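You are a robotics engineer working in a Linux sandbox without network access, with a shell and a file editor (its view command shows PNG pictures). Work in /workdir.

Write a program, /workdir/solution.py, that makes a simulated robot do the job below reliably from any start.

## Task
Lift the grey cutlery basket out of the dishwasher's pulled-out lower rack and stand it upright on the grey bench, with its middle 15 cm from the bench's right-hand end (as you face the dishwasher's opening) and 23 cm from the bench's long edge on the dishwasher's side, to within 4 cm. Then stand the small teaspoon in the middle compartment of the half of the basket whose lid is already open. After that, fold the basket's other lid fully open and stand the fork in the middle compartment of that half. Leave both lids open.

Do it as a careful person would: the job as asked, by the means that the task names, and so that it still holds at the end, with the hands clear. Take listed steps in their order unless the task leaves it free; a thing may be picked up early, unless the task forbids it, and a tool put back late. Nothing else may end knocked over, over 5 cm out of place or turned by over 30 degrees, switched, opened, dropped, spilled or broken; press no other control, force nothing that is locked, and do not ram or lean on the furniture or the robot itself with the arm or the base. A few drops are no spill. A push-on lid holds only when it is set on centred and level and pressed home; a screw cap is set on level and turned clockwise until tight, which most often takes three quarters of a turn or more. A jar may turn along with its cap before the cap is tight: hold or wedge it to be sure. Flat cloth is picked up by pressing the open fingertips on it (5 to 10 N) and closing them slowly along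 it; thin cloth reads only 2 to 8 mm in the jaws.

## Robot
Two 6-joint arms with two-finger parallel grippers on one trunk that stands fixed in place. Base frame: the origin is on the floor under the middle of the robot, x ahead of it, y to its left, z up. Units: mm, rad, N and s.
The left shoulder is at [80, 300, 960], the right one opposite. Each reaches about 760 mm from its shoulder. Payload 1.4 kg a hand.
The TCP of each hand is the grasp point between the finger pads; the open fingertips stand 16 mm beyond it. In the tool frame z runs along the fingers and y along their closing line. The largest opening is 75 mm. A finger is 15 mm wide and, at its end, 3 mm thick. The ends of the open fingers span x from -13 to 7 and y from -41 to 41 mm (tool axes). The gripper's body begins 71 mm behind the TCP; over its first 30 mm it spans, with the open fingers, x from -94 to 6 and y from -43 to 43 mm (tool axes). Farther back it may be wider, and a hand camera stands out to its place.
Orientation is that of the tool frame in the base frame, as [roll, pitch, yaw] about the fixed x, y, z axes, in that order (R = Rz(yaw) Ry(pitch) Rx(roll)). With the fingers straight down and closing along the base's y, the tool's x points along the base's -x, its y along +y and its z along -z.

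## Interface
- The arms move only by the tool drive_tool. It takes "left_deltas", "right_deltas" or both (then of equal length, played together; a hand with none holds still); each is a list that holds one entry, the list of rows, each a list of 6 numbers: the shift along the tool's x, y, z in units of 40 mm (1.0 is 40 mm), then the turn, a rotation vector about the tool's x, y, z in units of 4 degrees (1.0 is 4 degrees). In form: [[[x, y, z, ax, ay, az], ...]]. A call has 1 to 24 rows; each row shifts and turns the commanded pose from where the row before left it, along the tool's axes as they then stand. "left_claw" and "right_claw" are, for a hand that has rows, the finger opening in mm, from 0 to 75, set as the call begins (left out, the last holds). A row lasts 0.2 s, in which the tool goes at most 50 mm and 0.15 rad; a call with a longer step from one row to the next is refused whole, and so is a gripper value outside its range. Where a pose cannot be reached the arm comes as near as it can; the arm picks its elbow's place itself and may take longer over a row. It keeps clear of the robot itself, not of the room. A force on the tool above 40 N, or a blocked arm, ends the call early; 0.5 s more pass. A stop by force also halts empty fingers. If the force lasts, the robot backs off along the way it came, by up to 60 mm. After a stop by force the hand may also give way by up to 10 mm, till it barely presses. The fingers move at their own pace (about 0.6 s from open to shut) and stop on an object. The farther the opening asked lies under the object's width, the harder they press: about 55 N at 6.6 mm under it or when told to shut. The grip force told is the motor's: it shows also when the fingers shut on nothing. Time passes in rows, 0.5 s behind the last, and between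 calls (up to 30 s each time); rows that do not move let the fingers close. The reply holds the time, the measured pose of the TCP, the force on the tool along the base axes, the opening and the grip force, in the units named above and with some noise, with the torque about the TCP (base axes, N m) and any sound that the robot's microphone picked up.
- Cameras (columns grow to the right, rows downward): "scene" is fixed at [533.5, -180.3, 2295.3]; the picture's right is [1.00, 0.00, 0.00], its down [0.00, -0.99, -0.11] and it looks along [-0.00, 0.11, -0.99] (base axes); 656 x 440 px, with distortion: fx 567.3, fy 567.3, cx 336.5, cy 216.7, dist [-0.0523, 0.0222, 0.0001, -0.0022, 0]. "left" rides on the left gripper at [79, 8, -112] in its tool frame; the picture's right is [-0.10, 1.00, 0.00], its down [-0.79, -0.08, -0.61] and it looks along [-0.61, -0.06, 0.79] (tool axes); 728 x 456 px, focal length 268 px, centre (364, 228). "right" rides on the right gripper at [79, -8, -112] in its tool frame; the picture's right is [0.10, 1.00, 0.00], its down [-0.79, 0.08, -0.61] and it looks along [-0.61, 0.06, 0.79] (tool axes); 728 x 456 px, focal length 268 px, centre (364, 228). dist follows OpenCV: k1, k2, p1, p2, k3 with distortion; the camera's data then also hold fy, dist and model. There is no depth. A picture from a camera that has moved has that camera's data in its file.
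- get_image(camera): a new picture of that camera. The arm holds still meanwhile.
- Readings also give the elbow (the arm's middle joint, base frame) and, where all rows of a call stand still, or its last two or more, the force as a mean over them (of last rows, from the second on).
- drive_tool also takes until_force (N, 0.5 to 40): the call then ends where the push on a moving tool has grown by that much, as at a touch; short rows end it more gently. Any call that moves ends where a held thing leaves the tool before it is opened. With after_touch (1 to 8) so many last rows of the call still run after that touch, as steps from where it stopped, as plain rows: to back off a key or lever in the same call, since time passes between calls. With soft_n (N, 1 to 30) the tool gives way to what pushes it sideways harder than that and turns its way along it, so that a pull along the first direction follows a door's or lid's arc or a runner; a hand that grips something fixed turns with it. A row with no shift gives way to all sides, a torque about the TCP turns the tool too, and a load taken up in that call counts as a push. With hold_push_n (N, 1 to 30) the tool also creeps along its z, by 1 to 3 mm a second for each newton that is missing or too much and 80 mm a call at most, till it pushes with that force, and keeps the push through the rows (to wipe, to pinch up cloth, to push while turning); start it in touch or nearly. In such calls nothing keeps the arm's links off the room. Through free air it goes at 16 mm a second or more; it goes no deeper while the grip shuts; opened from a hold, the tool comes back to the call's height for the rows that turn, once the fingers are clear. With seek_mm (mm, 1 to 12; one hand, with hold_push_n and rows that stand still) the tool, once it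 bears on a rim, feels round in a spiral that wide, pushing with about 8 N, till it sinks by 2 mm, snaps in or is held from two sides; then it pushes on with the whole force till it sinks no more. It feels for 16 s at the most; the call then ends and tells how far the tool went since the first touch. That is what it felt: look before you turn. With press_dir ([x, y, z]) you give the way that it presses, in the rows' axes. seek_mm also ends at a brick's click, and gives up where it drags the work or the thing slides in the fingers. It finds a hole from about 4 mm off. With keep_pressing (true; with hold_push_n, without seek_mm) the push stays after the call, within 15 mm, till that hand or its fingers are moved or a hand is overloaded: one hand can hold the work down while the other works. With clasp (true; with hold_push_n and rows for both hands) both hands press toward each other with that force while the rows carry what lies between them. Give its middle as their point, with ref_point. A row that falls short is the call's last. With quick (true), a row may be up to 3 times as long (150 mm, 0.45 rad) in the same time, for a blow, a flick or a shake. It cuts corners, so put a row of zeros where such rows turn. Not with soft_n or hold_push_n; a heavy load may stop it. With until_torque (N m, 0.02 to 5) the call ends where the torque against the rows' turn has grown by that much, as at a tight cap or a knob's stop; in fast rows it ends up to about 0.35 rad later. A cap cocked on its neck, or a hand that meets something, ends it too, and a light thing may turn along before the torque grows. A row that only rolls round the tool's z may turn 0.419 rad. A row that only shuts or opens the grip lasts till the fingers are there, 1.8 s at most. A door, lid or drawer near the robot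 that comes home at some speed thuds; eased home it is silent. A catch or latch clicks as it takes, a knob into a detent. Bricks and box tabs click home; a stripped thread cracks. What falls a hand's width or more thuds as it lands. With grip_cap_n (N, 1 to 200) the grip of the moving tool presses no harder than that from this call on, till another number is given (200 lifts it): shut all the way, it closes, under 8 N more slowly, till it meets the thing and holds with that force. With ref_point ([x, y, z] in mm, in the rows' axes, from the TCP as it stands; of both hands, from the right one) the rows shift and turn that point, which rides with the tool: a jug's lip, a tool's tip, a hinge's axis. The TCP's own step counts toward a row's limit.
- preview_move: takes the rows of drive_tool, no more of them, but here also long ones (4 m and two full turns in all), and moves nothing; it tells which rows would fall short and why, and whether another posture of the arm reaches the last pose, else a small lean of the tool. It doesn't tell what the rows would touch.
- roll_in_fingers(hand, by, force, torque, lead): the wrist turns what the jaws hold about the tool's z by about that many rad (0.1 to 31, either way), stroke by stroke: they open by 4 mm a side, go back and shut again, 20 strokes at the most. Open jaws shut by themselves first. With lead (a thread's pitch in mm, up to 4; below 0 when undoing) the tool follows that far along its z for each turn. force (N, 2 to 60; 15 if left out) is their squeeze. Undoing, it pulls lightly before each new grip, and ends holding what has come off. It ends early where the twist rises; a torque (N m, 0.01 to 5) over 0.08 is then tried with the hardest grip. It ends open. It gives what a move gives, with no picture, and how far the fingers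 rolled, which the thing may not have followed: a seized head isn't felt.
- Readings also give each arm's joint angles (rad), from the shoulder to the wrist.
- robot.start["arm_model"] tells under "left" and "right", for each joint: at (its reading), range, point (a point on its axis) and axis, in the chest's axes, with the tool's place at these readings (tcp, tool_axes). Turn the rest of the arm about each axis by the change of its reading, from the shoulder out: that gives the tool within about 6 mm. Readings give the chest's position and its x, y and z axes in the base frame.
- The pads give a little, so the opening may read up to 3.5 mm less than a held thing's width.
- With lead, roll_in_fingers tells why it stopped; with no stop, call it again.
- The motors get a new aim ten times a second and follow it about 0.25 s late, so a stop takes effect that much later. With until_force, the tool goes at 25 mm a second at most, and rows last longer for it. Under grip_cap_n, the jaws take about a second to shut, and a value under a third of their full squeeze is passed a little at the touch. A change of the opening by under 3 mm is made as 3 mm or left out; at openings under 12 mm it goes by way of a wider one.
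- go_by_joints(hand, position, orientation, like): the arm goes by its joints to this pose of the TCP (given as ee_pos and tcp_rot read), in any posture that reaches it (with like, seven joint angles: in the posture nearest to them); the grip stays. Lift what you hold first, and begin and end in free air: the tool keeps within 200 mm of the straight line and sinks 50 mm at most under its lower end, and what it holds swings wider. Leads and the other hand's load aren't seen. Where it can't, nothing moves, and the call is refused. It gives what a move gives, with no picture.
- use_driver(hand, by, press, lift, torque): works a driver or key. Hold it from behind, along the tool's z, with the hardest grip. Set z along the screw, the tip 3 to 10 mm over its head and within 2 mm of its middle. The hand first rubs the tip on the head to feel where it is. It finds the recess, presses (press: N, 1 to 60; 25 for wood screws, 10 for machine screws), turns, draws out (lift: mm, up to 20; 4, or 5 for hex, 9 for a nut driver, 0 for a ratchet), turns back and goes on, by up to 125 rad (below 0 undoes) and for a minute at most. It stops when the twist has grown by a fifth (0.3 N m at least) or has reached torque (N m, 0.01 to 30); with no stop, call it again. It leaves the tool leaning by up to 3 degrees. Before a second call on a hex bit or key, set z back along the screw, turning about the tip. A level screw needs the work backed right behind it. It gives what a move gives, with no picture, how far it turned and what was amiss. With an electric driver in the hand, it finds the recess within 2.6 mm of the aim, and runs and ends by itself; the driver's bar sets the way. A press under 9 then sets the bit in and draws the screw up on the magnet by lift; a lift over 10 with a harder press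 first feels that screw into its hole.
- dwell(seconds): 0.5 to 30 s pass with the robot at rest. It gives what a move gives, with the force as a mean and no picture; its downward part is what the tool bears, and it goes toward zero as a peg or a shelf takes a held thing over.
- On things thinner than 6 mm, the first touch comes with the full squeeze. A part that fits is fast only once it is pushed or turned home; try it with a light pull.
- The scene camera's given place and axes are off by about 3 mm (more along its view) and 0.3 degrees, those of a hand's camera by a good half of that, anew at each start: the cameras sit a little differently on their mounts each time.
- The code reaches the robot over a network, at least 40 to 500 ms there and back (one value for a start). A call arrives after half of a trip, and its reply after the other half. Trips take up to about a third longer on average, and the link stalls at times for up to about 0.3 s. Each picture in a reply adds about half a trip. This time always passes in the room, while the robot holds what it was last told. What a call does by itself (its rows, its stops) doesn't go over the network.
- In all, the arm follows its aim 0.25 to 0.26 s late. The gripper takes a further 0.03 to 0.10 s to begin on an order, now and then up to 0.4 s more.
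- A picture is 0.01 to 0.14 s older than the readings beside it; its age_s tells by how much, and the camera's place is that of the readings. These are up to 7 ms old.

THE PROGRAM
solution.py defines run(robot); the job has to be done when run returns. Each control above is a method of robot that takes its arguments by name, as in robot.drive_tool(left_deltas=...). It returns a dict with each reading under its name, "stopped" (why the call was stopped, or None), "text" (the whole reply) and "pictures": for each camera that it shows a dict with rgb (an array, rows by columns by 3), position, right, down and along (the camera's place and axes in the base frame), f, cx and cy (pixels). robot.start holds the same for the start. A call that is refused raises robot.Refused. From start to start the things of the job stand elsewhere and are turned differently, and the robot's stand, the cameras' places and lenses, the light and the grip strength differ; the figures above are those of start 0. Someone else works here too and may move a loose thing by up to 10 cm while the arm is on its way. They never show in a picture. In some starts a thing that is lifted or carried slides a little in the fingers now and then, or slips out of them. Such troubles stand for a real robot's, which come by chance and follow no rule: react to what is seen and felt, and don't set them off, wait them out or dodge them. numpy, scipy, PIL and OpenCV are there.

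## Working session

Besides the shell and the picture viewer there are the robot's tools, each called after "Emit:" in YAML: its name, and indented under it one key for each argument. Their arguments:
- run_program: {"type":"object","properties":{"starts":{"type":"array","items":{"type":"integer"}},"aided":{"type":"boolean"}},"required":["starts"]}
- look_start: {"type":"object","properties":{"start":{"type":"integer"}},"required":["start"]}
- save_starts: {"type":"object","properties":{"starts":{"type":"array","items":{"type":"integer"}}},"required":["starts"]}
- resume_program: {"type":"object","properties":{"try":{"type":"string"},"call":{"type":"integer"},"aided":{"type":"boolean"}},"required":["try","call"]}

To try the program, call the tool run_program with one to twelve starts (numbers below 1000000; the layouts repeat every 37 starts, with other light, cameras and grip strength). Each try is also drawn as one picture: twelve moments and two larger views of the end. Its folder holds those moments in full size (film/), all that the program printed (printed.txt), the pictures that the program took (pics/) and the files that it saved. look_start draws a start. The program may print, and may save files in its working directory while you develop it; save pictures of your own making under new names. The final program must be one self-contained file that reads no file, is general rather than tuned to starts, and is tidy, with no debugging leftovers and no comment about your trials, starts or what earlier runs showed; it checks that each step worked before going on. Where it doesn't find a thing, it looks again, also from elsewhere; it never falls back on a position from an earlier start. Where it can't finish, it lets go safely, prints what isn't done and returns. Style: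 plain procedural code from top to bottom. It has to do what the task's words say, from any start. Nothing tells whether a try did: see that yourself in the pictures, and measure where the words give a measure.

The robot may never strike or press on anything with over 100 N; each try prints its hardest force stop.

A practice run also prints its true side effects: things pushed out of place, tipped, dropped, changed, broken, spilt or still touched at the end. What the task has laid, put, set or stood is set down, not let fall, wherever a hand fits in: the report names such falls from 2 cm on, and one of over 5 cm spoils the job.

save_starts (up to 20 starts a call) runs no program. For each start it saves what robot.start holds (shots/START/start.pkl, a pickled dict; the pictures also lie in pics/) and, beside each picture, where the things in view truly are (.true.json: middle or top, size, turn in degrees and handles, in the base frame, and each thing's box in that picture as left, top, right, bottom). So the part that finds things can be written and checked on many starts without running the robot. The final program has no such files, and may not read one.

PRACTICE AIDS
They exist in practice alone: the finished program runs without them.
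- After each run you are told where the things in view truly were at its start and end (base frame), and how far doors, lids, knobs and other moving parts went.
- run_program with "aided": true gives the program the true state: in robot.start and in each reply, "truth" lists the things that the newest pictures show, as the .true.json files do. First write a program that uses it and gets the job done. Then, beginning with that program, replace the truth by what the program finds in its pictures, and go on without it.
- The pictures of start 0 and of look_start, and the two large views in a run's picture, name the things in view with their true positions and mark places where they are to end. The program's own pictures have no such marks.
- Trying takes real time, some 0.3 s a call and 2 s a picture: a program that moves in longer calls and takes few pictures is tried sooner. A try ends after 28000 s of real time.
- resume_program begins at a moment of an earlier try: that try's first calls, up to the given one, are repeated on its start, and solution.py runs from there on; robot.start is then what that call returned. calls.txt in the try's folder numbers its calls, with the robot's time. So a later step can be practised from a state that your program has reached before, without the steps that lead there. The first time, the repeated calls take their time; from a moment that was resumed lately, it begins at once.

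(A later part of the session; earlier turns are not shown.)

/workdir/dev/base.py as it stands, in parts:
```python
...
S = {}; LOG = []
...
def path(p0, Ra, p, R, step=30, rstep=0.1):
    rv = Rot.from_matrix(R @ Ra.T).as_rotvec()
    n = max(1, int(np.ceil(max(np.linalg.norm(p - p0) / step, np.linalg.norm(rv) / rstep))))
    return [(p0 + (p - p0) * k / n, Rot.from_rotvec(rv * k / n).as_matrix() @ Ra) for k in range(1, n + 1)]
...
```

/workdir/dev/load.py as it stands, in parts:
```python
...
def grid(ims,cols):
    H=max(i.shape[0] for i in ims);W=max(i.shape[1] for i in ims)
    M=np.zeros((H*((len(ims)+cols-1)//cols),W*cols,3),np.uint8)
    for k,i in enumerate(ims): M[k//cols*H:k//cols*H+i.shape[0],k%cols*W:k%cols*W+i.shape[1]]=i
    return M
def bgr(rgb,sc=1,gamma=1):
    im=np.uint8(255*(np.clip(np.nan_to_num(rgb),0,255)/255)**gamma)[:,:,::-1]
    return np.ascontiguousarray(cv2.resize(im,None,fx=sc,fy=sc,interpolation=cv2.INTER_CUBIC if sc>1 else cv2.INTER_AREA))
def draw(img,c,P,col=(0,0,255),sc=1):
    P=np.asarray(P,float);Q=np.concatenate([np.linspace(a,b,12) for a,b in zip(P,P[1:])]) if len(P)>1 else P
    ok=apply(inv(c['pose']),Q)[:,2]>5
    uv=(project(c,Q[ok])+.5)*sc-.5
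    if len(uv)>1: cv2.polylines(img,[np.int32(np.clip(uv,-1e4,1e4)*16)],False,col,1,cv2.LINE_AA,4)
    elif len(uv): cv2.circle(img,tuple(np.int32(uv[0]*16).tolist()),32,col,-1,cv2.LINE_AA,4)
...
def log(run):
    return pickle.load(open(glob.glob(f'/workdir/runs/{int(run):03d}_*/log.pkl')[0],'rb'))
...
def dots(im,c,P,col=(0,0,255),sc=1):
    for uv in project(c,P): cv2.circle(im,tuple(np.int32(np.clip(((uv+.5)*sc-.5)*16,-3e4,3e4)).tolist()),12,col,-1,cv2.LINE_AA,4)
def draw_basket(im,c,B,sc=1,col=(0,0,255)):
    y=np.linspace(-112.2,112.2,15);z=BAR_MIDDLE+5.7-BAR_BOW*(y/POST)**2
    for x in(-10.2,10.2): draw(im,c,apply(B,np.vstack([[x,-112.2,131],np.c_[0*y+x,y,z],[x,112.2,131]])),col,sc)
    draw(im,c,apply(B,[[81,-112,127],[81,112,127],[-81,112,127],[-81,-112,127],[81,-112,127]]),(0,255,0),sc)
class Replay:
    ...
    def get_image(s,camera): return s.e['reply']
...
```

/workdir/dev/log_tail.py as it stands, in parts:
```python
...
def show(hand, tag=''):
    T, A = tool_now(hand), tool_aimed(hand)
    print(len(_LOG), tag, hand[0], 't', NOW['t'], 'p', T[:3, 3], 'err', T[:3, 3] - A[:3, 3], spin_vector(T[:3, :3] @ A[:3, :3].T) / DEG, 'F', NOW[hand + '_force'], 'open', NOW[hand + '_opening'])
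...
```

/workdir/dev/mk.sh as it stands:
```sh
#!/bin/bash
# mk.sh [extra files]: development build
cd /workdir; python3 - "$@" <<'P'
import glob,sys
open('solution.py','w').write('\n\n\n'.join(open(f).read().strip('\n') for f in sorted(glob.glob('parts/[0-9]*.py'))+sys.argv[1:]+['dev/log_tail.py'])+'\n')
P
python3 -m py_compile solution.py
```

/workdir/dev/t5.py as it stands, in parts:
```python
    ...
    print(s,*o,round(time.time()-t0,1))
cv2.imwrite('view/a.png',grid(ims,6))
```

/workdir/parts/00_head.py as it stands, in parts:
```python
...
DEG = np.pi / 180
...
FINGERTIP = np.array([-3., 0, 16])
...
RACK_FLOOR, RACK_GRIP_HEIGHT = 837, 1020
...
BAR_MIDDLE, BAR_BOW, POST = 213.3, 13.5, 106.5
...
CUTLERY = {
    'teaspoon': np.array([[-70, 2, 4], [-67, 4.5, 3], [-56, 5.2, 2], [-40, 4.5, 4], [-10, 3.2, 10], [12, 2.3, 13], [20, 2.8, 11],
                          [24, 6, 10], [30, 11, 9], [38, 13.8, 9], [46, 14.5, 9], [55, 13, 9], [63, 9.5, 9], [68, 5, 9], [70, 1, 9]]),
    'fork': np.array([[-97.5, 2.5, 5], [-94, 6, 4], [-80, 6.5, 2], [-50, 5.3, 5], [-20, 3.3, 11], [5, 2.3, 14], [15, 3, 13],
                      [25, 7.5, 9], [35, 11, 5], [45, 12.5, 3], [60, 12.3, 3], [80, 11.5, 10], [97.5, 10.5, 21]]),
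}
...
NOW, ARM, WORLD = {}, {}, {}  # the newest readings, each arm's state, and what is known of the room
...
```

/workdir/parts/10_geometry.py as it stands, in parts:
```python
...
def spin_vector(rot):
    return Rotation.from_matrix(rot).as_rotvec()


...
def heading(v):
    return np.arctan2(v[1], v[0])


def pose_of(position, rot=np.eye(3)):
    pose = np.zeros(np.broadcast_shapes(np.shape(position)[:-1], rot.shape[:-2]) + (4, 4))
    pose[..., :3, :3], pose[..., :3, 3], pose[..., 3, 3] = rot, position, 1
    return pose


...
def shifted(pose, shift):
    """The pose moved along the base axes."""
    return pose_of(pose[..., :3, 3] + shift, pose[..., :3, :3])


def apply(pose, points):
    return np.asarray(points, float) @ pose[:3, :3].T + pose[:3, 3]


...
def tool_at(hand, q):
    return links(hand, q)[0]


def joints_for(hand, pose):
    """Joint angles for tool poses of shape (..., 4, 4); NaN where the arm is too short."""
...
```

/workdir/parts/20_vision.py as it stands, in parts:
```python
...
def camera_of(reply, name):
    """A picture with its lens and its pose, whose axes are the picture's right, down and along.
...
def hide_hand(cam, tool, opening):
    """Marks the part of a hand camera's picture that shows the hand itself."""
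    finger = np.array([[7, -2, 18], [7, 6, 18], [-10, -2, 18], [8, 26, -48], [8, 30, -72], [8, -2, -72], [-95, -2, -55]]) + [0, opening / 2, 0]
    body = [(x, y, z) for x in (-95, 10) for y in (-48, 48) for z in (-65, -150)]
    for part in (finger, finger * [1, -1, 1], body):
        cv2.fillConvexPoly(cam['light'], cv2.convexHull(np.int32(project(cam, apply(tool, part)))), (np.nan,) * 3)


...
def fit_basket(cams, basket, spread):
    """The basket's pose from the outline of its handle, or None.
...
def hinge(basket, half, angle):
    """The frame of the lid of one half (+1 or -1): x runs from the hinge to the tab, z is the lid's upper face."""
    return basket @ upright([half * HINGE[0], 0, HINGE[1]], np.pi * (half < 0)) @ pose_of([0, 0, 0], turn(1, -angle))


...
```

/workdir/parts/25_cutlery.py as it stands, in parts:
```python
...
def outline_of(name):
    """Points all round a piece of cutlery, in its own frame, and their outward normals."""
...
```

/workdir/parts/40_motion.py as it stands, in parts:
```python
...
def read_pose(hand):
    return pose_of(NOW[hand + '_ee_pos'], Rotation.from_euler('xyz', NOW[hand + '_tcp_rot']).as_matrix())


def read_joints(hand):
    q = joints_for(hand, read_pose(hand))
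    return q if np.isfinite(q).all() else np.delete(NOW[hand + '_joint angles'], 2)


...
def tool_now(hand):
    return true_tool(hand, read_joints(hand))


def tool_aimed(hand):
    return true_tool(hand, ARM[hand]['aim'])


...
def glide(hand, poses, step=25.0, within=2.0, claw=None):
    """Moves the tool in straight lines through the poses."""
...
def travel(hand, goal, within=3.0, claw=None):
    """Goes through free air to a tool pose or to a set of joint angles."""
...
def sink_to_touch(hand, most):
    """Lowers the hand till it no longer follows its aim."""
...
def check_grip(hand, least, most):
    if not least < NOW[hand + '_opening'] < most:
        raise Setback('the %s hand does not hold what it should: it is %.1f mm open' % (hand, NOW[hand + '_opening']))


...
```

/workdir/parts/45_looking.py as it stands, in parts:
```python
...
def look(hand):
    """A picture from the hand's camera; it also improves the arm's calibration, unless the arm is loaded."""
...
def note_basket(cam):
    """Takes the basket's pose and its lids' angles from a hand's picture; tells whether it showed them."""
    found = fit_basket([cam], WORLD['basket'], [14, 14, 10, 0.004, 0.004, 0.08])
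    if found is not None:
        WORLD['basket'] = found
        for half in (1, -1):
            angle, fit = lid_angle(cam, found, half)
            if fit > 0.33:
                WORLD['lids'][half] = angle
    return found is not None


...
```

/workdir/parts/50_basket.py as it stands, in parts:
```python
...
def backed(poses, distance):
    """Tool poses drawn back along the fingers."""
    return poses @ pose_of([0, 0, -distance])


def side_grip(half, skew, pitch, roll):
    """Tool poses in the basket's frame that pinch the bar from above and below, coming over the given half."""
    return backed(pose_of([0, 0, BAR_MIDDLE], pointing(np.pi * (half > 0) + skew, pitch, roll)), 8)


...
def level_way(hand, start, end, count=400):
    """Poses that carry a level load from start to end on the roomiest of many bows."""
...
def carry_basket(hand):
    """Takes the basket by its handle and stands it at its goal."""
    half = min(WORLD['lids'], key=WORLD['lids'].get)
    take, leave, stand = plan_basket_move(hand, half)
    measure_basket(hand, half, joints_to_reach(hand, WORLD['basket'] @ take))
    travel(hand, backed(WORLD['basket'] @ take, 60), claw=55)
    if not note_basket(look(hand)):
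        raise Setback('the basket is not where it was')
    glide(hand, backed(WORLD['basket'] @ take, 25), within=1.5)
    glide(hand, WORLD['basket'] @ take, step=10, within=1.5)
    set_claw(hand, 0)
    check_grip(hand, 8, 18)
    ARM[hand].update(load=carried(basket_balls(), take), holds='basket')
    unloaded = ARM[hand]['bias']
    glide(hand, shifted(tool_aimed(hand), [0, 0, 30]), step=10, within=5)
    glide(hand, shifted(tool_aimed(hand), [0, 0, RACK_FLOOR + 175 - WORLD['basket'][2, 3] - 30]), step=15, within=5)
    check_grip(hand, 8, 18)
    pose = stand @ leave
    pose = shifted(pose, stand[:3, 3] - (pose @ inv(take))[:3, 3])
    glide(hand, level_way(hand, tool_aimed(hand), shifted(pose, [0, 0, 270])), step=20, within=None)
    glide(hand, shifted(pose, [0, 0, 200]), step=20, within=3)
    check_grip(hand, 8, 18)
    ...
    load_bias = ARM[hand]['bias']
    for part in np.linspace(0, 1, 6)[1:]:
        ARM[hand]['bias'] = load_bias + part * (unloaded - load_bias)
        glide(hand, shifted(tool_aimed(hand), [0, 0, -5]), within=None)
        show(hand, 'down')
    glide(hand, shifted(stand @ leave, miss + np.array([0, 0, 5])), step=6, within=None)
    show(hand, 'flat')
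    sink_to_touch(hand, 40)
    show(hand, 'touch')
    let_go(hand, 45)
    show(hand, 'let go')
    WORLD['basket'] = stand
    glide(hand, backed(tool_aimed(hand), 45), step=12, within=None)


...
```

```bash
cd /workdir && cat >> dev/load.py <<'E'
def logged_cam(L,k):
    """The picture of call k as look() gave it (pose with the offsets of the following call)."""
    e=L[k];h=e['args']['camera'];c=camera_of(e['reply'],h);nx=L[min(k+1,len(L)-1)];c.update(e=e,world=nx['world'],arm=nx['arm'])
    if h=='scene': c['pose']=nx['world'].get('scene camera',c['pose']);return c
    m=nx['arm'][h]['mount'];read=c['pose']@inv(m);hide_hand(c,read,e['now'][h+'_opening']);c['q']=joints_for(h,read)
    c['tool']=tool_at(h,c['q']+nx['arm'][h]['offset']);c['pose']=c['tool']@m;return c
def all_cams(run):
    st,L=log(run);return [logged_cam(L,k) for k,e in enumerate(L) if e['call']=='get_image']
E
cat > dev/v1.py <<'E'
from load import *
run=sys.argv[1];sel=eval('np.s_['+(sys.argv[2] if len(sys.argv)>2 else ':')+']');sc=float(sys.argv[3]) if len(sys.argv)>3 else 1
C=all_cams(run);ims=[]
for k in np.atleast_1d(np.arange(len(C))[list(sel) if isinstance(sel,tuple) else sel]):
    c=C[k];W=c['world'];im=bgr(c['rgb'],sc,.7)
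    if 'basket' in W:
        draw_basket(im,c,W['basket'],sc)
        for h in (1,-1): draw(im,c,apply(hinge(W['basket'],h,W['lids'][h]),[[0,-99,0],[70,-99,0],[70,-20,0],[79,-20,0],[79,20,0],[70,20,0],[70,99,0],[0,99,0]]),(255,128,0),sc)
    for n,P in W['lying'].items(): dots(im,c,apply(P,outline_of(n)[0][::2]),(0,255,255),sc)
    if c['name']!='scene' and c['arm'][c['name']]['holds'] in CUTLERY: dots(im,c,apply(c['tool'],c['arm'][c['name']]['load'][:,:3]),(255,0,255),sc)
    cv2.putText(im,f"{k} #{c['e']['n']} {c['name']} {'/'.join(c['e']['where'][-3:-2])}",(4,14),0,.5,(0,0,255),1);ims.append(im)
    print(k,c['e']['n'],c['name'],c['e']['where'][2:],'B',W['basket'][:3,3] if 'basket' in W else '',round(heading(W['basket'][:,0])/DEG,1) if 'basket' in W else '',np.array(list(W['lids'].values()))/DEG,c['arm'][c['name']]['offset']/DEG if c['name']!='scene' else '')
cv2.imwrite('view/a.png',grid(ims,max(2,int(1800/ims[0].shape[1]))))
E
python3 dev/v1.py 9; cat runs/009*/calls.txt | cut -c1-200; python3 - <<'E'
import sys;sys.path.insert(0,'/workdir/dev')
from load import *
st,L=log(9)
for e in L[-6:]:
    r=e['reply']
    if e['call']=='drive_tool':
        NOW.update(r);ARM.update(e['arm']);print(e['n'],tool_now('right')[:3,3],tool_aimed('right')[:3,3],r['right_opening'],r['right_force'],apply(inv(e['world']['basket']),apply(tool_now('right'),FINGERTIP)))
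E
```

```text
0 3 scene [] B [ 694.1 -236.2  837. ] 165.2 [ 0. 86.] 
1 4 left [] B [ 694.1 -236.2  837. ] 165.2 [ 0. 86.] [ 0.  -4.4  5.4 -7.6 -0.7 -1.8]
2 5 right [] B [ 694.1 -236.2  837. ] 165.2 [ 0. 86.] [ 0.   2.9 -3.3  4.7  0.5  0.1]
3 7 right ['measure_basket', 'look_from', 'look'] B [ 695.3 -231.1  837.2] 163.7 [ 2.5 85.8] [-0.3  3.  -3.5  4.9  0.3 -0.4]
4 9 right ['look'] B [ 697.7 -236.8  840.1] 162.0 [ 2.5 85.8] [ 0.2  3.3 -3.8  5.3  0.7  0.1]
1 2.8 s drive_tool
2 5.2 s drive_tool
3 5.2 s get_image
4 6.2 s get_image
5 6.5 s get_image
6 11.3 s drive_tool
7 11.3 s get_image
8 15.6 s drive_tool
9 15.7 s get_image
10 17.1 s drive_tool
11 17.9 s drive_tool
12 18.7 s drive_tool
13 19.9 s drive_tool
14 20.7 s drive_tool
15 21.4 s drive_tool
16 23.0 s drive_tool
11 [ 665.5 -232.8 1054.2] [ 665.  -231.6 1053.4] 55.0 [1.0, 0.1, 3.1] [ 15.3   6.9 214.2]
12 [ 664.9 -231.2 1053.7] [ 665.  -231.6 1053.4] 55.0 [0.1, -0.1, 1.1] [ 16.4   5.5 213.7]
13 [ 688.2 -233.2 1051.7] [ 689.7 -235.1 1053.4] 55.0 [-6.2, 0.2, 0.7] [ -6.4   0.2 211.6]
14 [ 689.8 -234.9 1051.5] [ 689.7 -235.1 1053.4] 55.0 [-6.0, 0.1, 0.7] [ -8.4   1.3 211.4]
15 [ 689.9 -235.2 1052.1] [ 689.7 -235.1 1053.4] 55.0 [-1.3, 0.8, -2.2] [ -8.6   1.6 212. ]
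16 [ 689.8 -235.1 1048. ] [ 689.7 -235.1 1053.4] 23.9 [0.0, 0.2, -0.4] [ -8.4   1.6 207.6]
```

View /workdir/view/a.png

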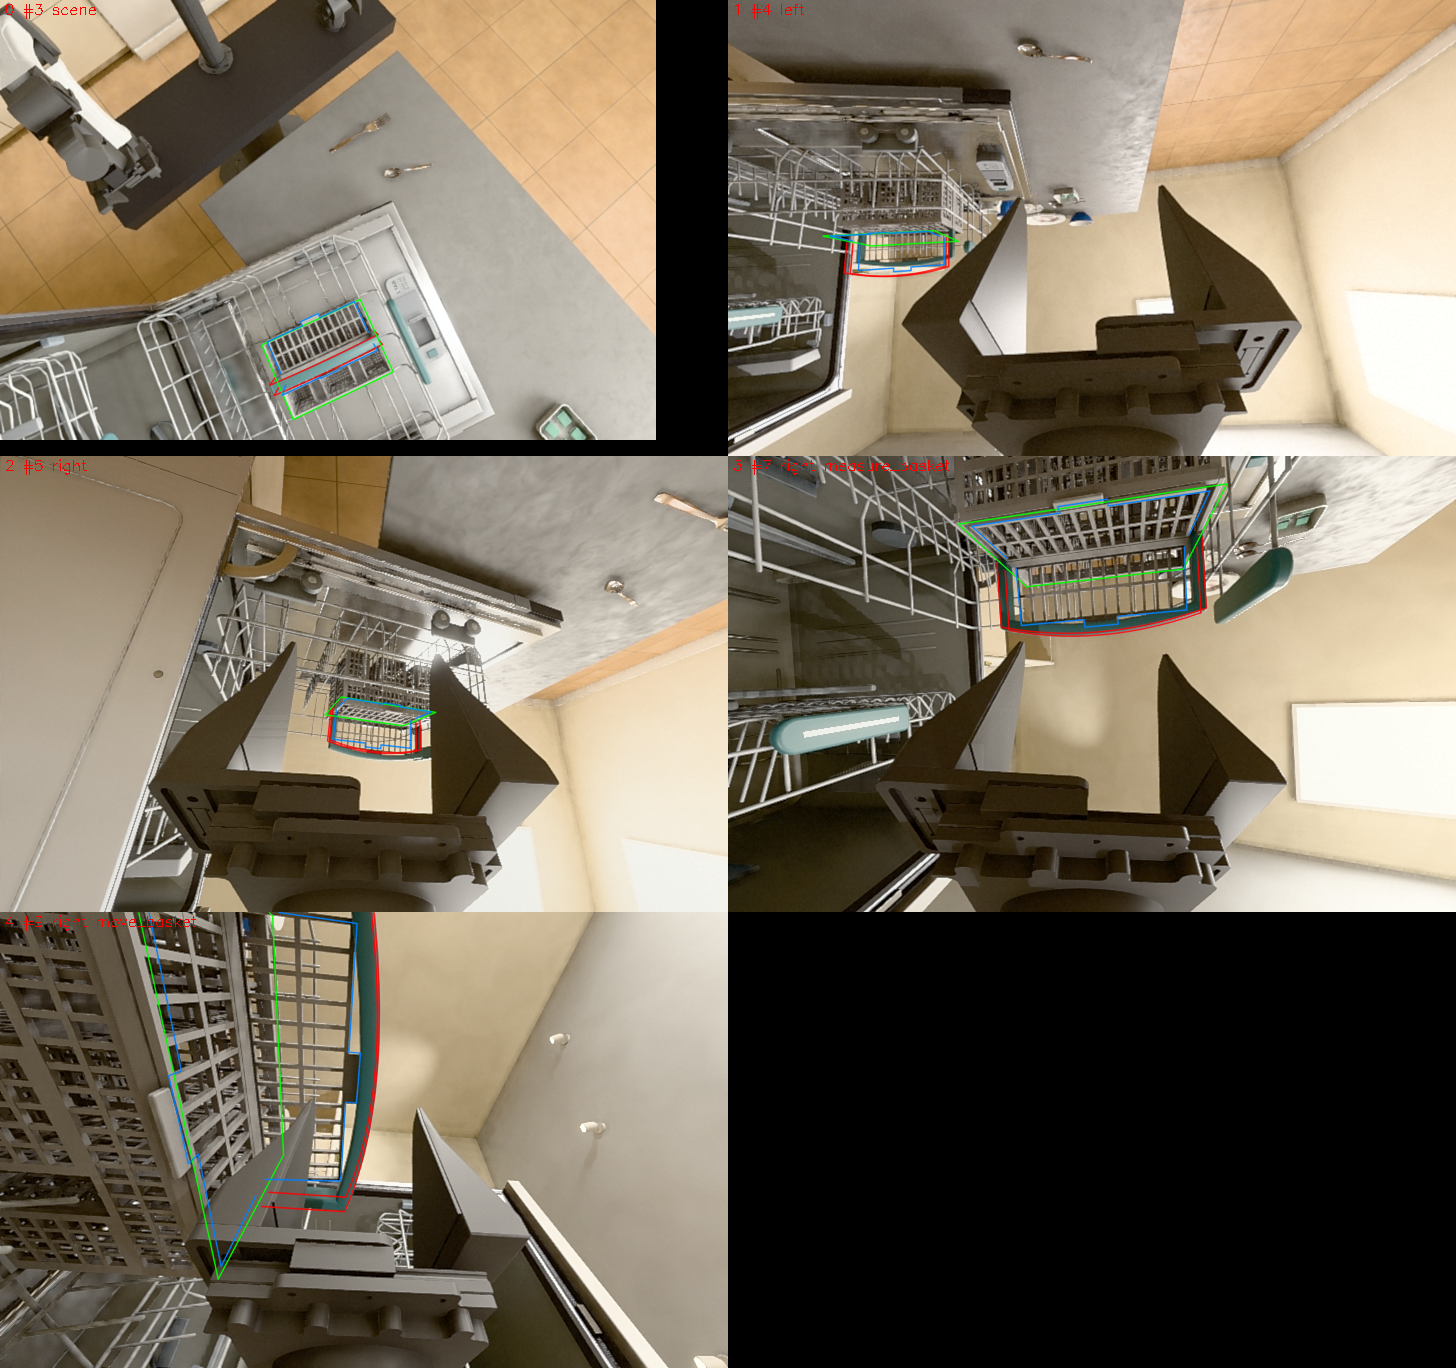

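View /workdir/runs/009_start21/film.png

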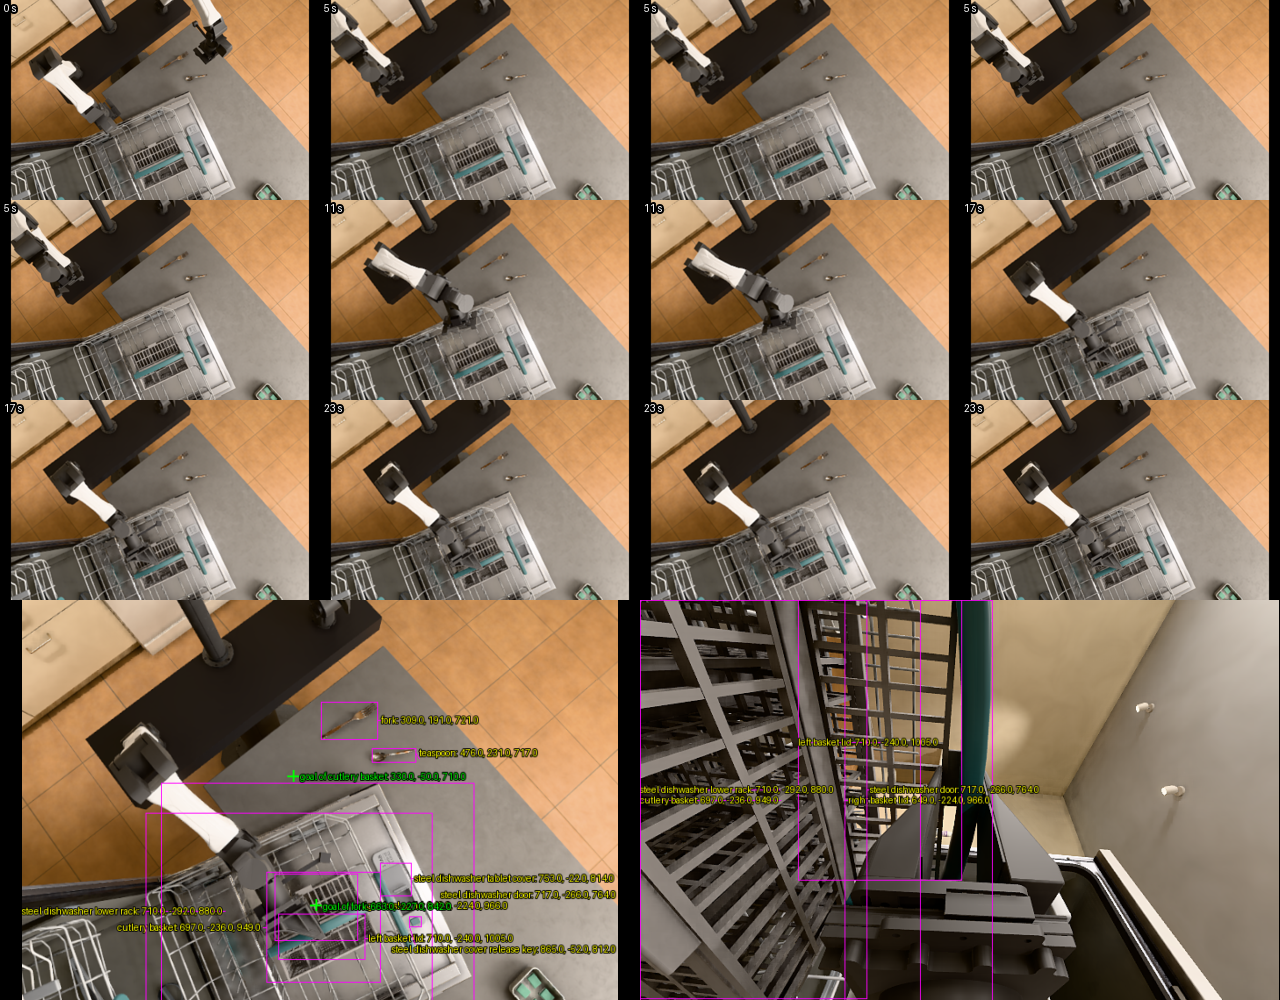

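```bash
cd /workdir && python3 - <<'E'
p='parts/50_basket.py';s=open(p).read()
s=s.replace("pitch, roll)), 8)","pitch, roll)), 11)")
s=s.replace("travel(hand, backed(WORLD['basket'] @ take, 60), claw=55)","travel(hand, WORLD['basket'] @ take @ pose_of([55, 0, -80]), claw=75)")
s=s.replace("glide(hand, backed(WORLD['basket'] @ take, 25), within=1.5)","glide(hand, backed(WORLD['basket'] @ take, 25), within=1.5, claw=45)")
open(p,'w').write(s)
p='parts/45_looking.py';s=open(p).read()
s=s.replace("[14, 14, 10, 0.004, 0.004, 0.08]","[14, 14, 10, 0.004, 0.004, 0.02]")
open(p,'w').write(s)
E
dev/mk.sh
```

```text
(no output)
```

Emit:
run_program:
  starts: [21]
  aided: true

```text
start 21: the program ran to its end; ended at 26 s after 18 calls; force stops 0; side effects: basket is still touched; picture: runs/010_start21/film.png
truly, at the start (base frame, mm): cutlery basket middle [696.0, -236.0, 946.0], turned 165.0 degrees; loading bench top [1000.0, 85.0, 710.0], turned -180.0 degrees; teaspoon middle [476.0, 231.0, 717.0], turned -117.0 degrees; right basket lid middle [649.0, -224.0, 965.0], turned to -0.0 degrees (shut 0.0, open 86.0); fork middle [309.0, 191.0, 721.0], turned 81.0 degrees; basket middle right well top [659.0, -226.0, 840.0], turned 165.0 degrees; steel dishwasher lower rack middle [710.0, -292.0, 880.0], slid to 525.0 (shut 0.0, open 525.0); left basket lid middle [710.0, -240.0, 1001.0], turned to 86.0 degrees (shut 0.0, open 86.0); steel dishwasher door middle [717.0, -266.0, 764.0], turned to 90.0 degrees (shut 0.0, open 90.0)
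truly, at the end (base frame, mm): cutlery basket middle [687.0, -239.0, 956.0], turned 165.0 degrees; loading bench top [1000.0, 85.0, 710.0], turned -180.0 degrees; teaspoon middle [476.0, 231.0, 717.0], turned -117.0 degrees; basket middle left well top [716.0, -250.0, 846.0], turned 165.0 degrees; right basket lid middle [642.0, -226.0, 977.0], turned to -0.0 degrees (shut 0.0, open 86.0); fork middle [309.0, 191.0, 721.0], turned 81.0 degrees; basket middle right well top [641.0, -230.0, 852.0], turned 165.0 degrees; left basket lid middle [706.0, -242.0, 1009.0], turned to 86.0 degrees (shut 0.0, open 86.0); steel dishwasher lower rack middle [710.0, -292.0, 880.0], slid to 525.0 (shut 0.0, open 525.0); steel dishwasher door middle [717.0, -266.0, 764.0], turned to 90.0 degrees (shut 0.0, open 90.0); steel dishwasher tablet cover middle [753.0, -22.0, 814.0], slid to 66.0 (shut 0.0, open 66.0); steel dishwasher cover release key middle [865.0, -52.0, 812.0], slid to -0.0 (shut 0.0, open 2.0)
truly, parts that move: right basket lid turns from 0 (shut) to 86 (open) degrees: -0 at the start, -0 to -0 on the way, -0 at the end; steel dishwasher lower rack slides from 0 (shut) to 525 (open) mm: 525 at the start, 525 to 525 on the way, 525 at the end; left basket lid turns from 0 (shut) to 86 (open) degrees: 86 at the start, 86 to 86 on the way, 86 at the end; steel dishwasher door turns from 0 (shut) to 90 (open) degrees: 90 at the start, 90 to 90 on the way, 90 at the end; steel dishwasher tablet cover slides from 0 (shut) to 66 (open) mm: 66 at the start, 66 to 66 on the way, 66 at the end; steel dishwasher cover release key slides from 0 (shut) to 2 (open) mm: -0 at the start, -0 to -0 on the way, -0 at the end
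Traceback (most recent call last):
  File "solution.py", line 1235, in run
    try: _run(_Spy(robot))
         ~~~~^^^^^^^^^^^^^
  File "solution.py", line 1207, in run
    move_basket()
    ~~~~~~~~~~~^^
  File "solution.py", line 995, in move_basket
    carry_basket('right')
    ~~~~~~~~~~~~^^^^^^^^^
  File "solution.py", line 959, in carry_basket
    glide(hand, shifted(tool_aimed(hand), [0, 0, 30]), step=10, within=5)
    ~~~~~^^^^^^^^^^^^^^^^^^^^^^^^^^^^^^^^^^^^^^^^^^^^^^^^^^^^^^^^^^^^^^^^
  File "solution.py", line 684, in glide
    settle(hand, within)
    ~~~~~~^^^^^^^^^^^^^^
  File "solution.py", line 673, in settle
    drive(hand, [arm['aim']])
    ~~~~~^^^^^^^^^^^^^^^^^^^^
  File "solution.py", line 660, in drive
    raise Setback('the %s arm was stopped: %s' % (hand, NOW['stopped']))
<run_path>.Setback: the right arm was stopped: stopped in row 1 (right hand): the arm was blocked; the commanded pose is now the measured one
```

```bash
cd /workdir && cat > dev/v2.py <<'E'
from load import *
st,L=log(sys.argv[1]);a=int(sys.argv[2]);b=int(sys.argv[3]) if len(sys.argv)>3 else None
for e in L[a:b]:
    r=e['reply']
    if e['call']=='drive_tool':
        h='left' if 'left_deltas' in e['args'] else 'right'
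        NOW.update(r);ARM.update(e['arm']);T,A=tool_now(h),tool_aimed(h)
        print(e['n'],h[0],'/'.join(e['where'][-4:-1]),len(e['args'][h+'_deltas'][0]),'t',r['t'],T[:3,3],'err',T[:3,3]-A[:3,3],spin_vector(T[:3,:3]@A[:3,:3].T)/DEG,'bias',ARM[h]['bias']/DEG,r[h+'_opening'],r[h+'_force'],r['stopped'] or '',r.get('sound',''))
    else: print(e['n'],e['call'],e['args'])
E
python3 dev/v2.py 10 8; python3 dev/v1.py 10 3:
```

```text
9 get_image {'camera': 'right'}
10 r move_basket/carry_basket/glide 4 t 17.3 [ 659.6 -223.5 1055.8] err [-1.2  1.9  3.4] [-0.2 -0.2  0. ] bias [0. 0. 0. 0. 0. 0.] 44.9 [-7.5, -1.3, 1.0]  
11 r carry_basket/glide/settle 1 t 18.1 [ 660.5 -225.2 1054. ] err [-0.2  0.2  1.6] [ 0.2 -0.2  0.3] bias [-0.2  0.4 -0.  -0.1 -0.2  0.2] 44.9 [-4.5, -0.2, 1.3]  
12 r carry_basket/glide/settle 1 t 18.9 [ 660.9 -225.5 1051.9] err [ 0.2 -0.1 -0.5] [-0.1 -0.1 -0.2] bias [-0.1  0.5 -0.  -0.1  0.2  0.1] 44.9 [-3.1, -0.7, 0.4]  
13 r move_basket/carry_basket/glide 3 t 20.0 [ 685.  -231.5 1051.5] err [-0.2 -1.  -1. ] [-0.2 -0.1 -0.3] bias [-0.1  0.5 -0.  -0.1  0.2  0.1] 44.9 [-4.9, -0.4, 0.0]  
14 r move_basket/carry_basket/set_claw 3 t 21.6 [ 685.6 -231.7 1049.9] err [ 0.4 -1.2 -2.5] [ 0.1  0.2 -0.4] bias [-0.1  0.5 -0.  -0.1  0.2  0.1] 13.4 [-4.5, -0.2, 0.0]  
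15 r move_basket/carry_basket/glide 4 t 23.0 [ 687.3 -231.9 1057.7] err [  2.2  -1.4 -24.7] [-0.3  2.5 -0.3] bias [-0.1  0.5 -0.  -0.1  0.2  0.1] 13.4 [-0.8, -0.3, -4.6]  
16 r carry_basket/glide/settle 1 t 23.8 [ 685.3 -229.4 1062.1] err [  0.1   1.1 -20.3] [-0.8  3.4  0.3] bias [-0.1 -1.1 -0.7 -0.1  0.   0. ] 13.4 [-0.2, -0.1, -8.3]  
17 r carry_basket/glide/settle 1 t 24.6 [ 684.8 -231.6 1072.4] err [ -0.3  -1.  -10.1] [-0.5  2.  -0.3] bias [-0.1 -1.7 -1.  -2.2  0.2  0.3] 13.4 [-2.7, -0.9, -6.6]  
18 r carry_basket/glide/settle 1 t 25.8 [ 684.7 -230.2 1060.9] err [ -0.5   0.4 -21.6] [-0.9  4.1 -0.1] bias [-0.1 -1.7 -1.2 -3.7 -0.   0.5] 13.4 [0.1, 0.4, -0.2] stopped in row 1 (right hand): the arm was blocked; the commanded pose is now the measured one 
3 7 right ['measure_basket', 'look_from', 'look'] B [ 694.7 -232.8  837.1] 164.2 [ 2.5 83.5] [-0.4  3.  -3.5  5.   0.3 -0.3]
4 9 right ['look'] B [ 696.  -233.2  839.1] 163.2 [ 2.5 85.8] [ 0.2  3.2 -3.7  5.3  0.7  0.2]
```

View /workdir/view/a.png

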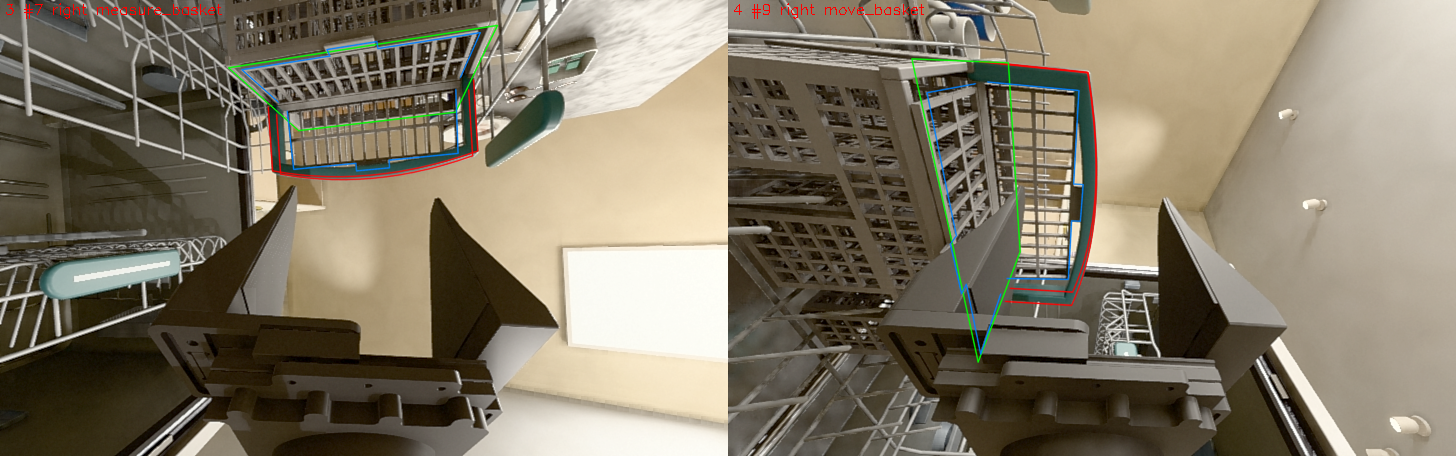

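```bash
cd /workdir && head -30 runs/007_start0/printed.txt | cut -c1-220; sed -n '/^def go/,/^def swing/p;/^def settle/,/^def /p' dev/base.py; python3 - <<'E'
import sys;sys.path.insert(0,'/workdir/dev')
from load import *
st,L=log(10)
for e in L[12:]:
    r=e['reply'];NOW.update(r);ARM.update(e['arm']);S=ARM['right']['sent']
    print(e['n'],'lag',read_pose('right')[:3,3]-S[:3,3],(read_joints('right')-joints_for('right',S))/DEG,read_joints('right')/DEG,r['right_wrist_torque'])
print(L[-1]['reply']['text'])
E
ls runs/007_start0
```

```text
down r t 37.2 p [314.1 -44.5 928.7] err [-0.9  0.5 11.7] [ 1.4 -4.   0.9] bias [ 0.1 -0.1 -0.  -2.2 -0.9  0.3] F [-1.2, -0.6, 3.5] open 13.3 
open r t 38.4 p [313.5 -44.4 927.6] err [-1.5  0.6 10.6] [ 1.2 -3.5  1. ] bias [ 0.1 -0.1 -0.  -2.2 -0.9  0.3] F [-1.0, 0.4, 2.5] open 50.2 
free r t 39.8 p [312.  -44.8 930.8] err [-1.5 -0.4  2.8] [ 1.2 -1.   0.8] bias [ 0.1 -0.1 -0.  -2.2 -0.9  0.3] F [0.1, -0.1, -4.3] open 50.2 
back r t 41.2 p [302.1 -98.2 945.2] err [0.6 2.9 1.7] [ 1.  -1.   0.6] bias [ 0.1 -0.1 -0.  -2.2 -0.9  0.3] F [-0.2, 1.6, -2.7] open 50.2 
 l t 199.9 p [ 341.5  103.  1124.9] err [ 0.3  0.5 -1.8] [-0.   0.8 -0.2] bias [0. 0. 0. 0. 0. 0.] F [2.2, -0.7, 0.9] open 74.9 
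def settle(h, tol=2.0, n=3):
    for k in range(n):
        (p, R), (pa, Ra) = pose(h), aim(h)
        if np.linalg.norm(p - pa) < tol and Rot.from_matrix(R.T @ Ra).magnitude() < tol * .008: break
        BIAS[h] += np.clip(AIM[h] - ik(h, p, R, -.3), -.08, .08) * (1 if k == 0 else .8); play(h, [AIM[h]])
def go(h, p, R=None, step=30, tol=2.0, **kw):
def go(h, p, R=None, step=30, tol=2.0, **kw):
    p0, Ra = aim(h); R = Ra if R is None else R
    qs = [ik(h, *x) for x in path(p0, Ra, np.asarray(p, float), R, step, .07)]
    assert all(q is not None for q in qs), 'go: unreachable'
    r = play(h, qs, **kw)
    if r['stopped']: AIM[h] = joints(h); BIAS[h][:] = 0
    elif tol: settle(h, tol)
    return r
def swing(h, p, R, tol=3.0, **kw):
13 lag [-2.9  1.4  5.7] [ 0.3 -0.8  0.5 -0.5  0.4 -0. ] [  7.4  30.4 104.5 -49.9 109.1  89.5] [0.02, -0.09, -0.03]
14 lag [-2.2  1.2  4.2] [ 0.3 -0.6  0.4 -0.2  0.4  0.3] [  7.4  30.5 104.4 -49.6 109.1  89.8] [0.03, -0.3, 0.0]
15 lag [  1.8   1.3 -24.5] [ 0.2  1.6  1.  -0.1  0.2  0.3] [  7.3  29.1 102.3 -43.7 109.   89.8] [0.15, -0.31, 0.02]
16 lag [  4.1   0.2 -42.2] [-0.   2.1  1.3  2.3  0.  -0.1] [  7.5  27.9 102.  -41.4 108.6  89.4] [0.12, -0.18, 0.01]
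17 lag [  6.2   0.8 -52.4] [-0.1  2.1  1.5  4.1 -0.2 -0.8] [  7.4  27.4 101.8 -42.1 109.   89.5] [-0.03, 0.0, -0.02]
18 lag [  8.3   0.2 -72.7] [ 0.1  2.5  1.9  7.2  0.5 -1.1] [  7.6  27.7 101.9 -40.5 109.1  89.3] [0.15, -0.21, -0.02]
t: 25.8
left_ee_pos: [197.8, 300.0, 1075.9]
left_tcp_rot: [-3.142, 0.616, 3.138]
left_force: [0.0, 0.2, -0.5]
left_wrist_torque: [-0.01, 0.02, -0.01]
left_opening: 75.0
left_gripper_force: 0.0
left_joint angles: [-0.003, -0.787, 0.0, 1.957, 1.358, 1.566, -0.007]
left_elbow: [-106.9, 298.9, 1146.0]
right_ee_pos: [671.5, -231.7, 1086.7]
right_tcp_rot: [1.557, 0.007, 1.37]
right_force: [0.1, 0.4, -0.2]
right_wrist_torque: [0.15, -0.21, -0.02]
right_opening: 13.4
right_gripper_force: 52.1
right_joint angles: [0.131, 0.483, 0.0, 1.78, -0.707, 1.902, 1.559]
right_elbow: [201.1, -280.9, 1194.0]
right joints allow a turn about the tool's z of: [0.349, -3.491]
chest position: [-0.0, 0.1, 959.9]
chest axes: [[1.0, 0.0, -0.0001], [0.0, 1.0, 0.0], [0.0001, 0.0, 1.0]]
stops so far: 1
stopped in row 1 (right hand): the arm was blocked; the commanded pose is now the measured one
calls.txt
film
film.png
log.pkl
pics
printed.txt
solution.py
```

```bash
cd /workdir && python3 - <<'E'
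p='parts/50_basket.py';s=open(p).read()
i=s.index("    unloaded = ARM[hand]['bias']");j=s.index("    show(hand, 'touch')")
s=s[:i]+'''    glide(hand, shifted(tool_aimed(hand), [0, 0, RACK_FLOOR + 200 - WORLD['basket'][2, 3]]), step=12, within=None)
    show(hand, 'lifted')
    check_grip(hand, 8, 18)
    pose = stand @ leave
    glide(hand, level_way(hand, tool_aimed(hand), shifted(pose, [0, 0, 290])), step=20, within=None)
    glide(hand, shifted(pose, [0, 0, 210]), step=20, within=None)
    show(hand, 'over')
    check_grip(hand, 8, 18)
    cam = camera_of(WORLD['robot'].get_image(camera='scene'), 'scene')
    cam['pose'] = WORLD['scene camera']
    held = tool_now(hand) @ inv(take)
    seen = fit_basket([cam], held, [15, 15, 2, 0.01, 0.01, 0.1])
    if seen is not None:
        print('held miss', apply(seen, [0, 0, BAR_MIDDLE]) - apply(held, [0, 0, BAR_MIDDLE]))
        take = inv(shifted(held, (seen - held)[:3] @ [0, 0, BAR_MIDDLE, 1] * [1, 1, 0])) @ tool_now(hand)
    for drop in (0, 90, 80):
        miss = (stand - tool_now(hand) @ inv(take))[:2, 3]
        glide(hand, shifted(tool_aimed(hand), [*miss, -drop]), step=15, within=None)
        show(hand, 'foot miss %s' % miss)
    sink_to_touch(hand, 100)
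'''+s[j:]
open(p,'w').write(s)
E
dev/mk.sh
```

```text
(no output)
```

Emit:
run_program:
  starts: [21]
  aided: true

```text
start 21: the program ran to its end; ended at 122 s after 74 calls; force stops 0; side effects: none; picture: runs/011_start21/film.png
truly, at the start (base frame, mm): cutlery basket middle [696.0, -236.0, 946.0], turned 165.0 degrees; loading bench top [1000.0, 85.0, 710.0], turned -180.0 degrees; teaspoon middle [476.0, 231.0, 717.0], turned -117.0 degrees; right basket lid middle [649.0, -224.0, 965.0], turned to -0.0 degrees (shut 0.0, open 86.0); fork middle [309.0, 191.0, 721.0], turned 81.0 degrees; basket middle right well top [659.0, -226.0, 840.0], turned 165.0 degrees; steel dishwasher lower rack middle [710.0, -292.0, 880.0], slid to 525.0 (shut 0.0, open 525.0); left basket lid middle [710.0, -240.0, 1001.0], turned to 86.0 degrees (shut 0.0, open 86.0); steel dishwasher door middle [717.0, -266.0, 764.0], turned to 90.0 degrees (shut 0.0, open 90.0)
truly, at the end (base frame, mm): cutlery basket middle [332.0, -34.0, 819.0], turned -103.0 degrees; loading bench top [1000.0, 85.0, 710.0], turned -180.0 degrees; teaspoon middle [469.0, 252.0, 717.0], turned -80.0 degrees; basket middle left well top [341.0, 4.0, 713.0], turned -103.0 degrees; right basket lid middle [321.0, -81.0, 838.0], turned to -0.0 degrees (shut 0.0, open 86.0); fork middle [309.0, 191.0, 721.0], turned 81.0 degrees; basket middle right well top [324.0, -72.0, 713.0], turned -103.0 degrees; left basket lid middle [336.0, -20.0, 874.0], turned to 86.0 degrees (shut 0.0, open 86.0); steel dishwasher tablet cover middle [753.0, -22.0, 814.0], slid to 66.0 (shut 0.0, open 66.0)
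truly, parts that move: right basket lid turns from 0 (shut) to 86 (open) degrees: -0 at the start, -0 to -0 on the way, -0 at the end; steel dishwasher lower rack slides from 0 (shut) to 525 (open) mm: 525 at the start, 525 to 525 on the way, 525 at the end; left basket lid turns from 0 (shut) to 86 (open) degrees: 86 at the start, 82.4 to 86 on the way, 86 at the end; steel dishwasher door turns from 0 (shut) to 90 (open) degrees: 90 at the start, 90 to 90 on the way, 90 at the end; steel dishwasher tablet cover slides from 0 (shut) to 66 (open) mm: 66 at the start, 66 to 66 on the way, 66 at the end; steel dishwasher cover release key slides from 0 (shut) to 2 (open) mm: -0 at the start, -0 to -0 on the way, -0 at the end
14 lifted r t 24.7 p [ 690.2 -230.2 1217.7] err [  4.9   0.2 -32.6] [-0.4  5.2  0.1] F [-9.1, -2.1, -7.0] open 13.4
17 over r t 34.4 p [ 321.6  -57.8 1122.2] err [  3.5   0.3 -12.3] [-1.   1.9 -0.5] F [-1.4, -0.5, -4.9] open 13.4
held miss [ 8.9 -8.4 -0.3]
19 foot miss [-1.3 33.8] r t 35.8 p [ 320.3  -24.9 1120.9] err [  3.5  -0.6 -13.6] [-1.3  2.5 -0.5] F [-1.6, -1.4, -1.6] open 13.4
20 foot miss [2.3 1.9] r t 37.8 p [ 320.8  -24.4 1031.9] err [  1.7  -2.  -12.6] [-1.4  2.8 -0.5] F [-1.1, -0.6, 0.4] open 13.4
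21 foot miss [2.6 1.7] r t 39.6 p [322.4 -23.4 953.4] err [  0.7  -2.7 -11. ] [-1.4  2.7 -0.5] F [0.1, -0.6, 0.0] open 13.4
32 touch r t 48.2 p [321.9 -22.1 925.8] err [ 0.2 -1.4  5.4] [ 0.6  0.  -0.1] F [-2.0, -0.7, 4.9] open 13.4
33 let go r t 49.5 p [321.7 -22.7 920.7] err [-0.2 -0.6 -5.1] [-0.3  0.2  0.1] F [-1.1, -1.1, 2.4] open 45.4
teaspoon left marks [-205.2 -205.2  -29. ]
lay ready teaspoon 59.27045440673828 left [478.9 258.3 710. ] -79.80000000000003 [ 0.  0. -1.]
teaspoon seen [495.4 234.3 708.3] -116.47415539218666
54 touch l t 101.5 p [506.4 258.3 735.6] err [0.1 1.  7.6] [ 0.1 -0.4 -0.1] F [-0.7, 0.2, 4.8] open 44.9
55 shut l t 103.1 p [509.6 257.6 735.2] err [3.2 0.3 7.2] [-0.2 -0.8 -0. ] F [-1.5, 0.1, 5.0] open 6.9
sits [-27.2   2.2  26.9] [-25.   0.  16.]
teaspoon left marks [92.1 95.6 98.7]
Traceback (most recent call last):
  File "solution.py", line 1229, in run
    try: _run(_Spy(robot))
         ~~~~^^^^^^^^^^^^^
  File "solution.py", line 1203, in run
    stand_piece('teaspoon', -1)
    ~~~~~~~~~~~^^^^^^^^^^^^^^^^
  File "solution.py", line 1183, in stand_piece
    grip = pick_up(hand, name, grips[np.argmax(np.minimum(marks, 30) + [0, 3, 0])])
  File "solution.py", line 1091, in pick_up
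    raise Setback('the %s is not where it was' % name)
<run_path>.Setback: the teaspoon is not where it was
```

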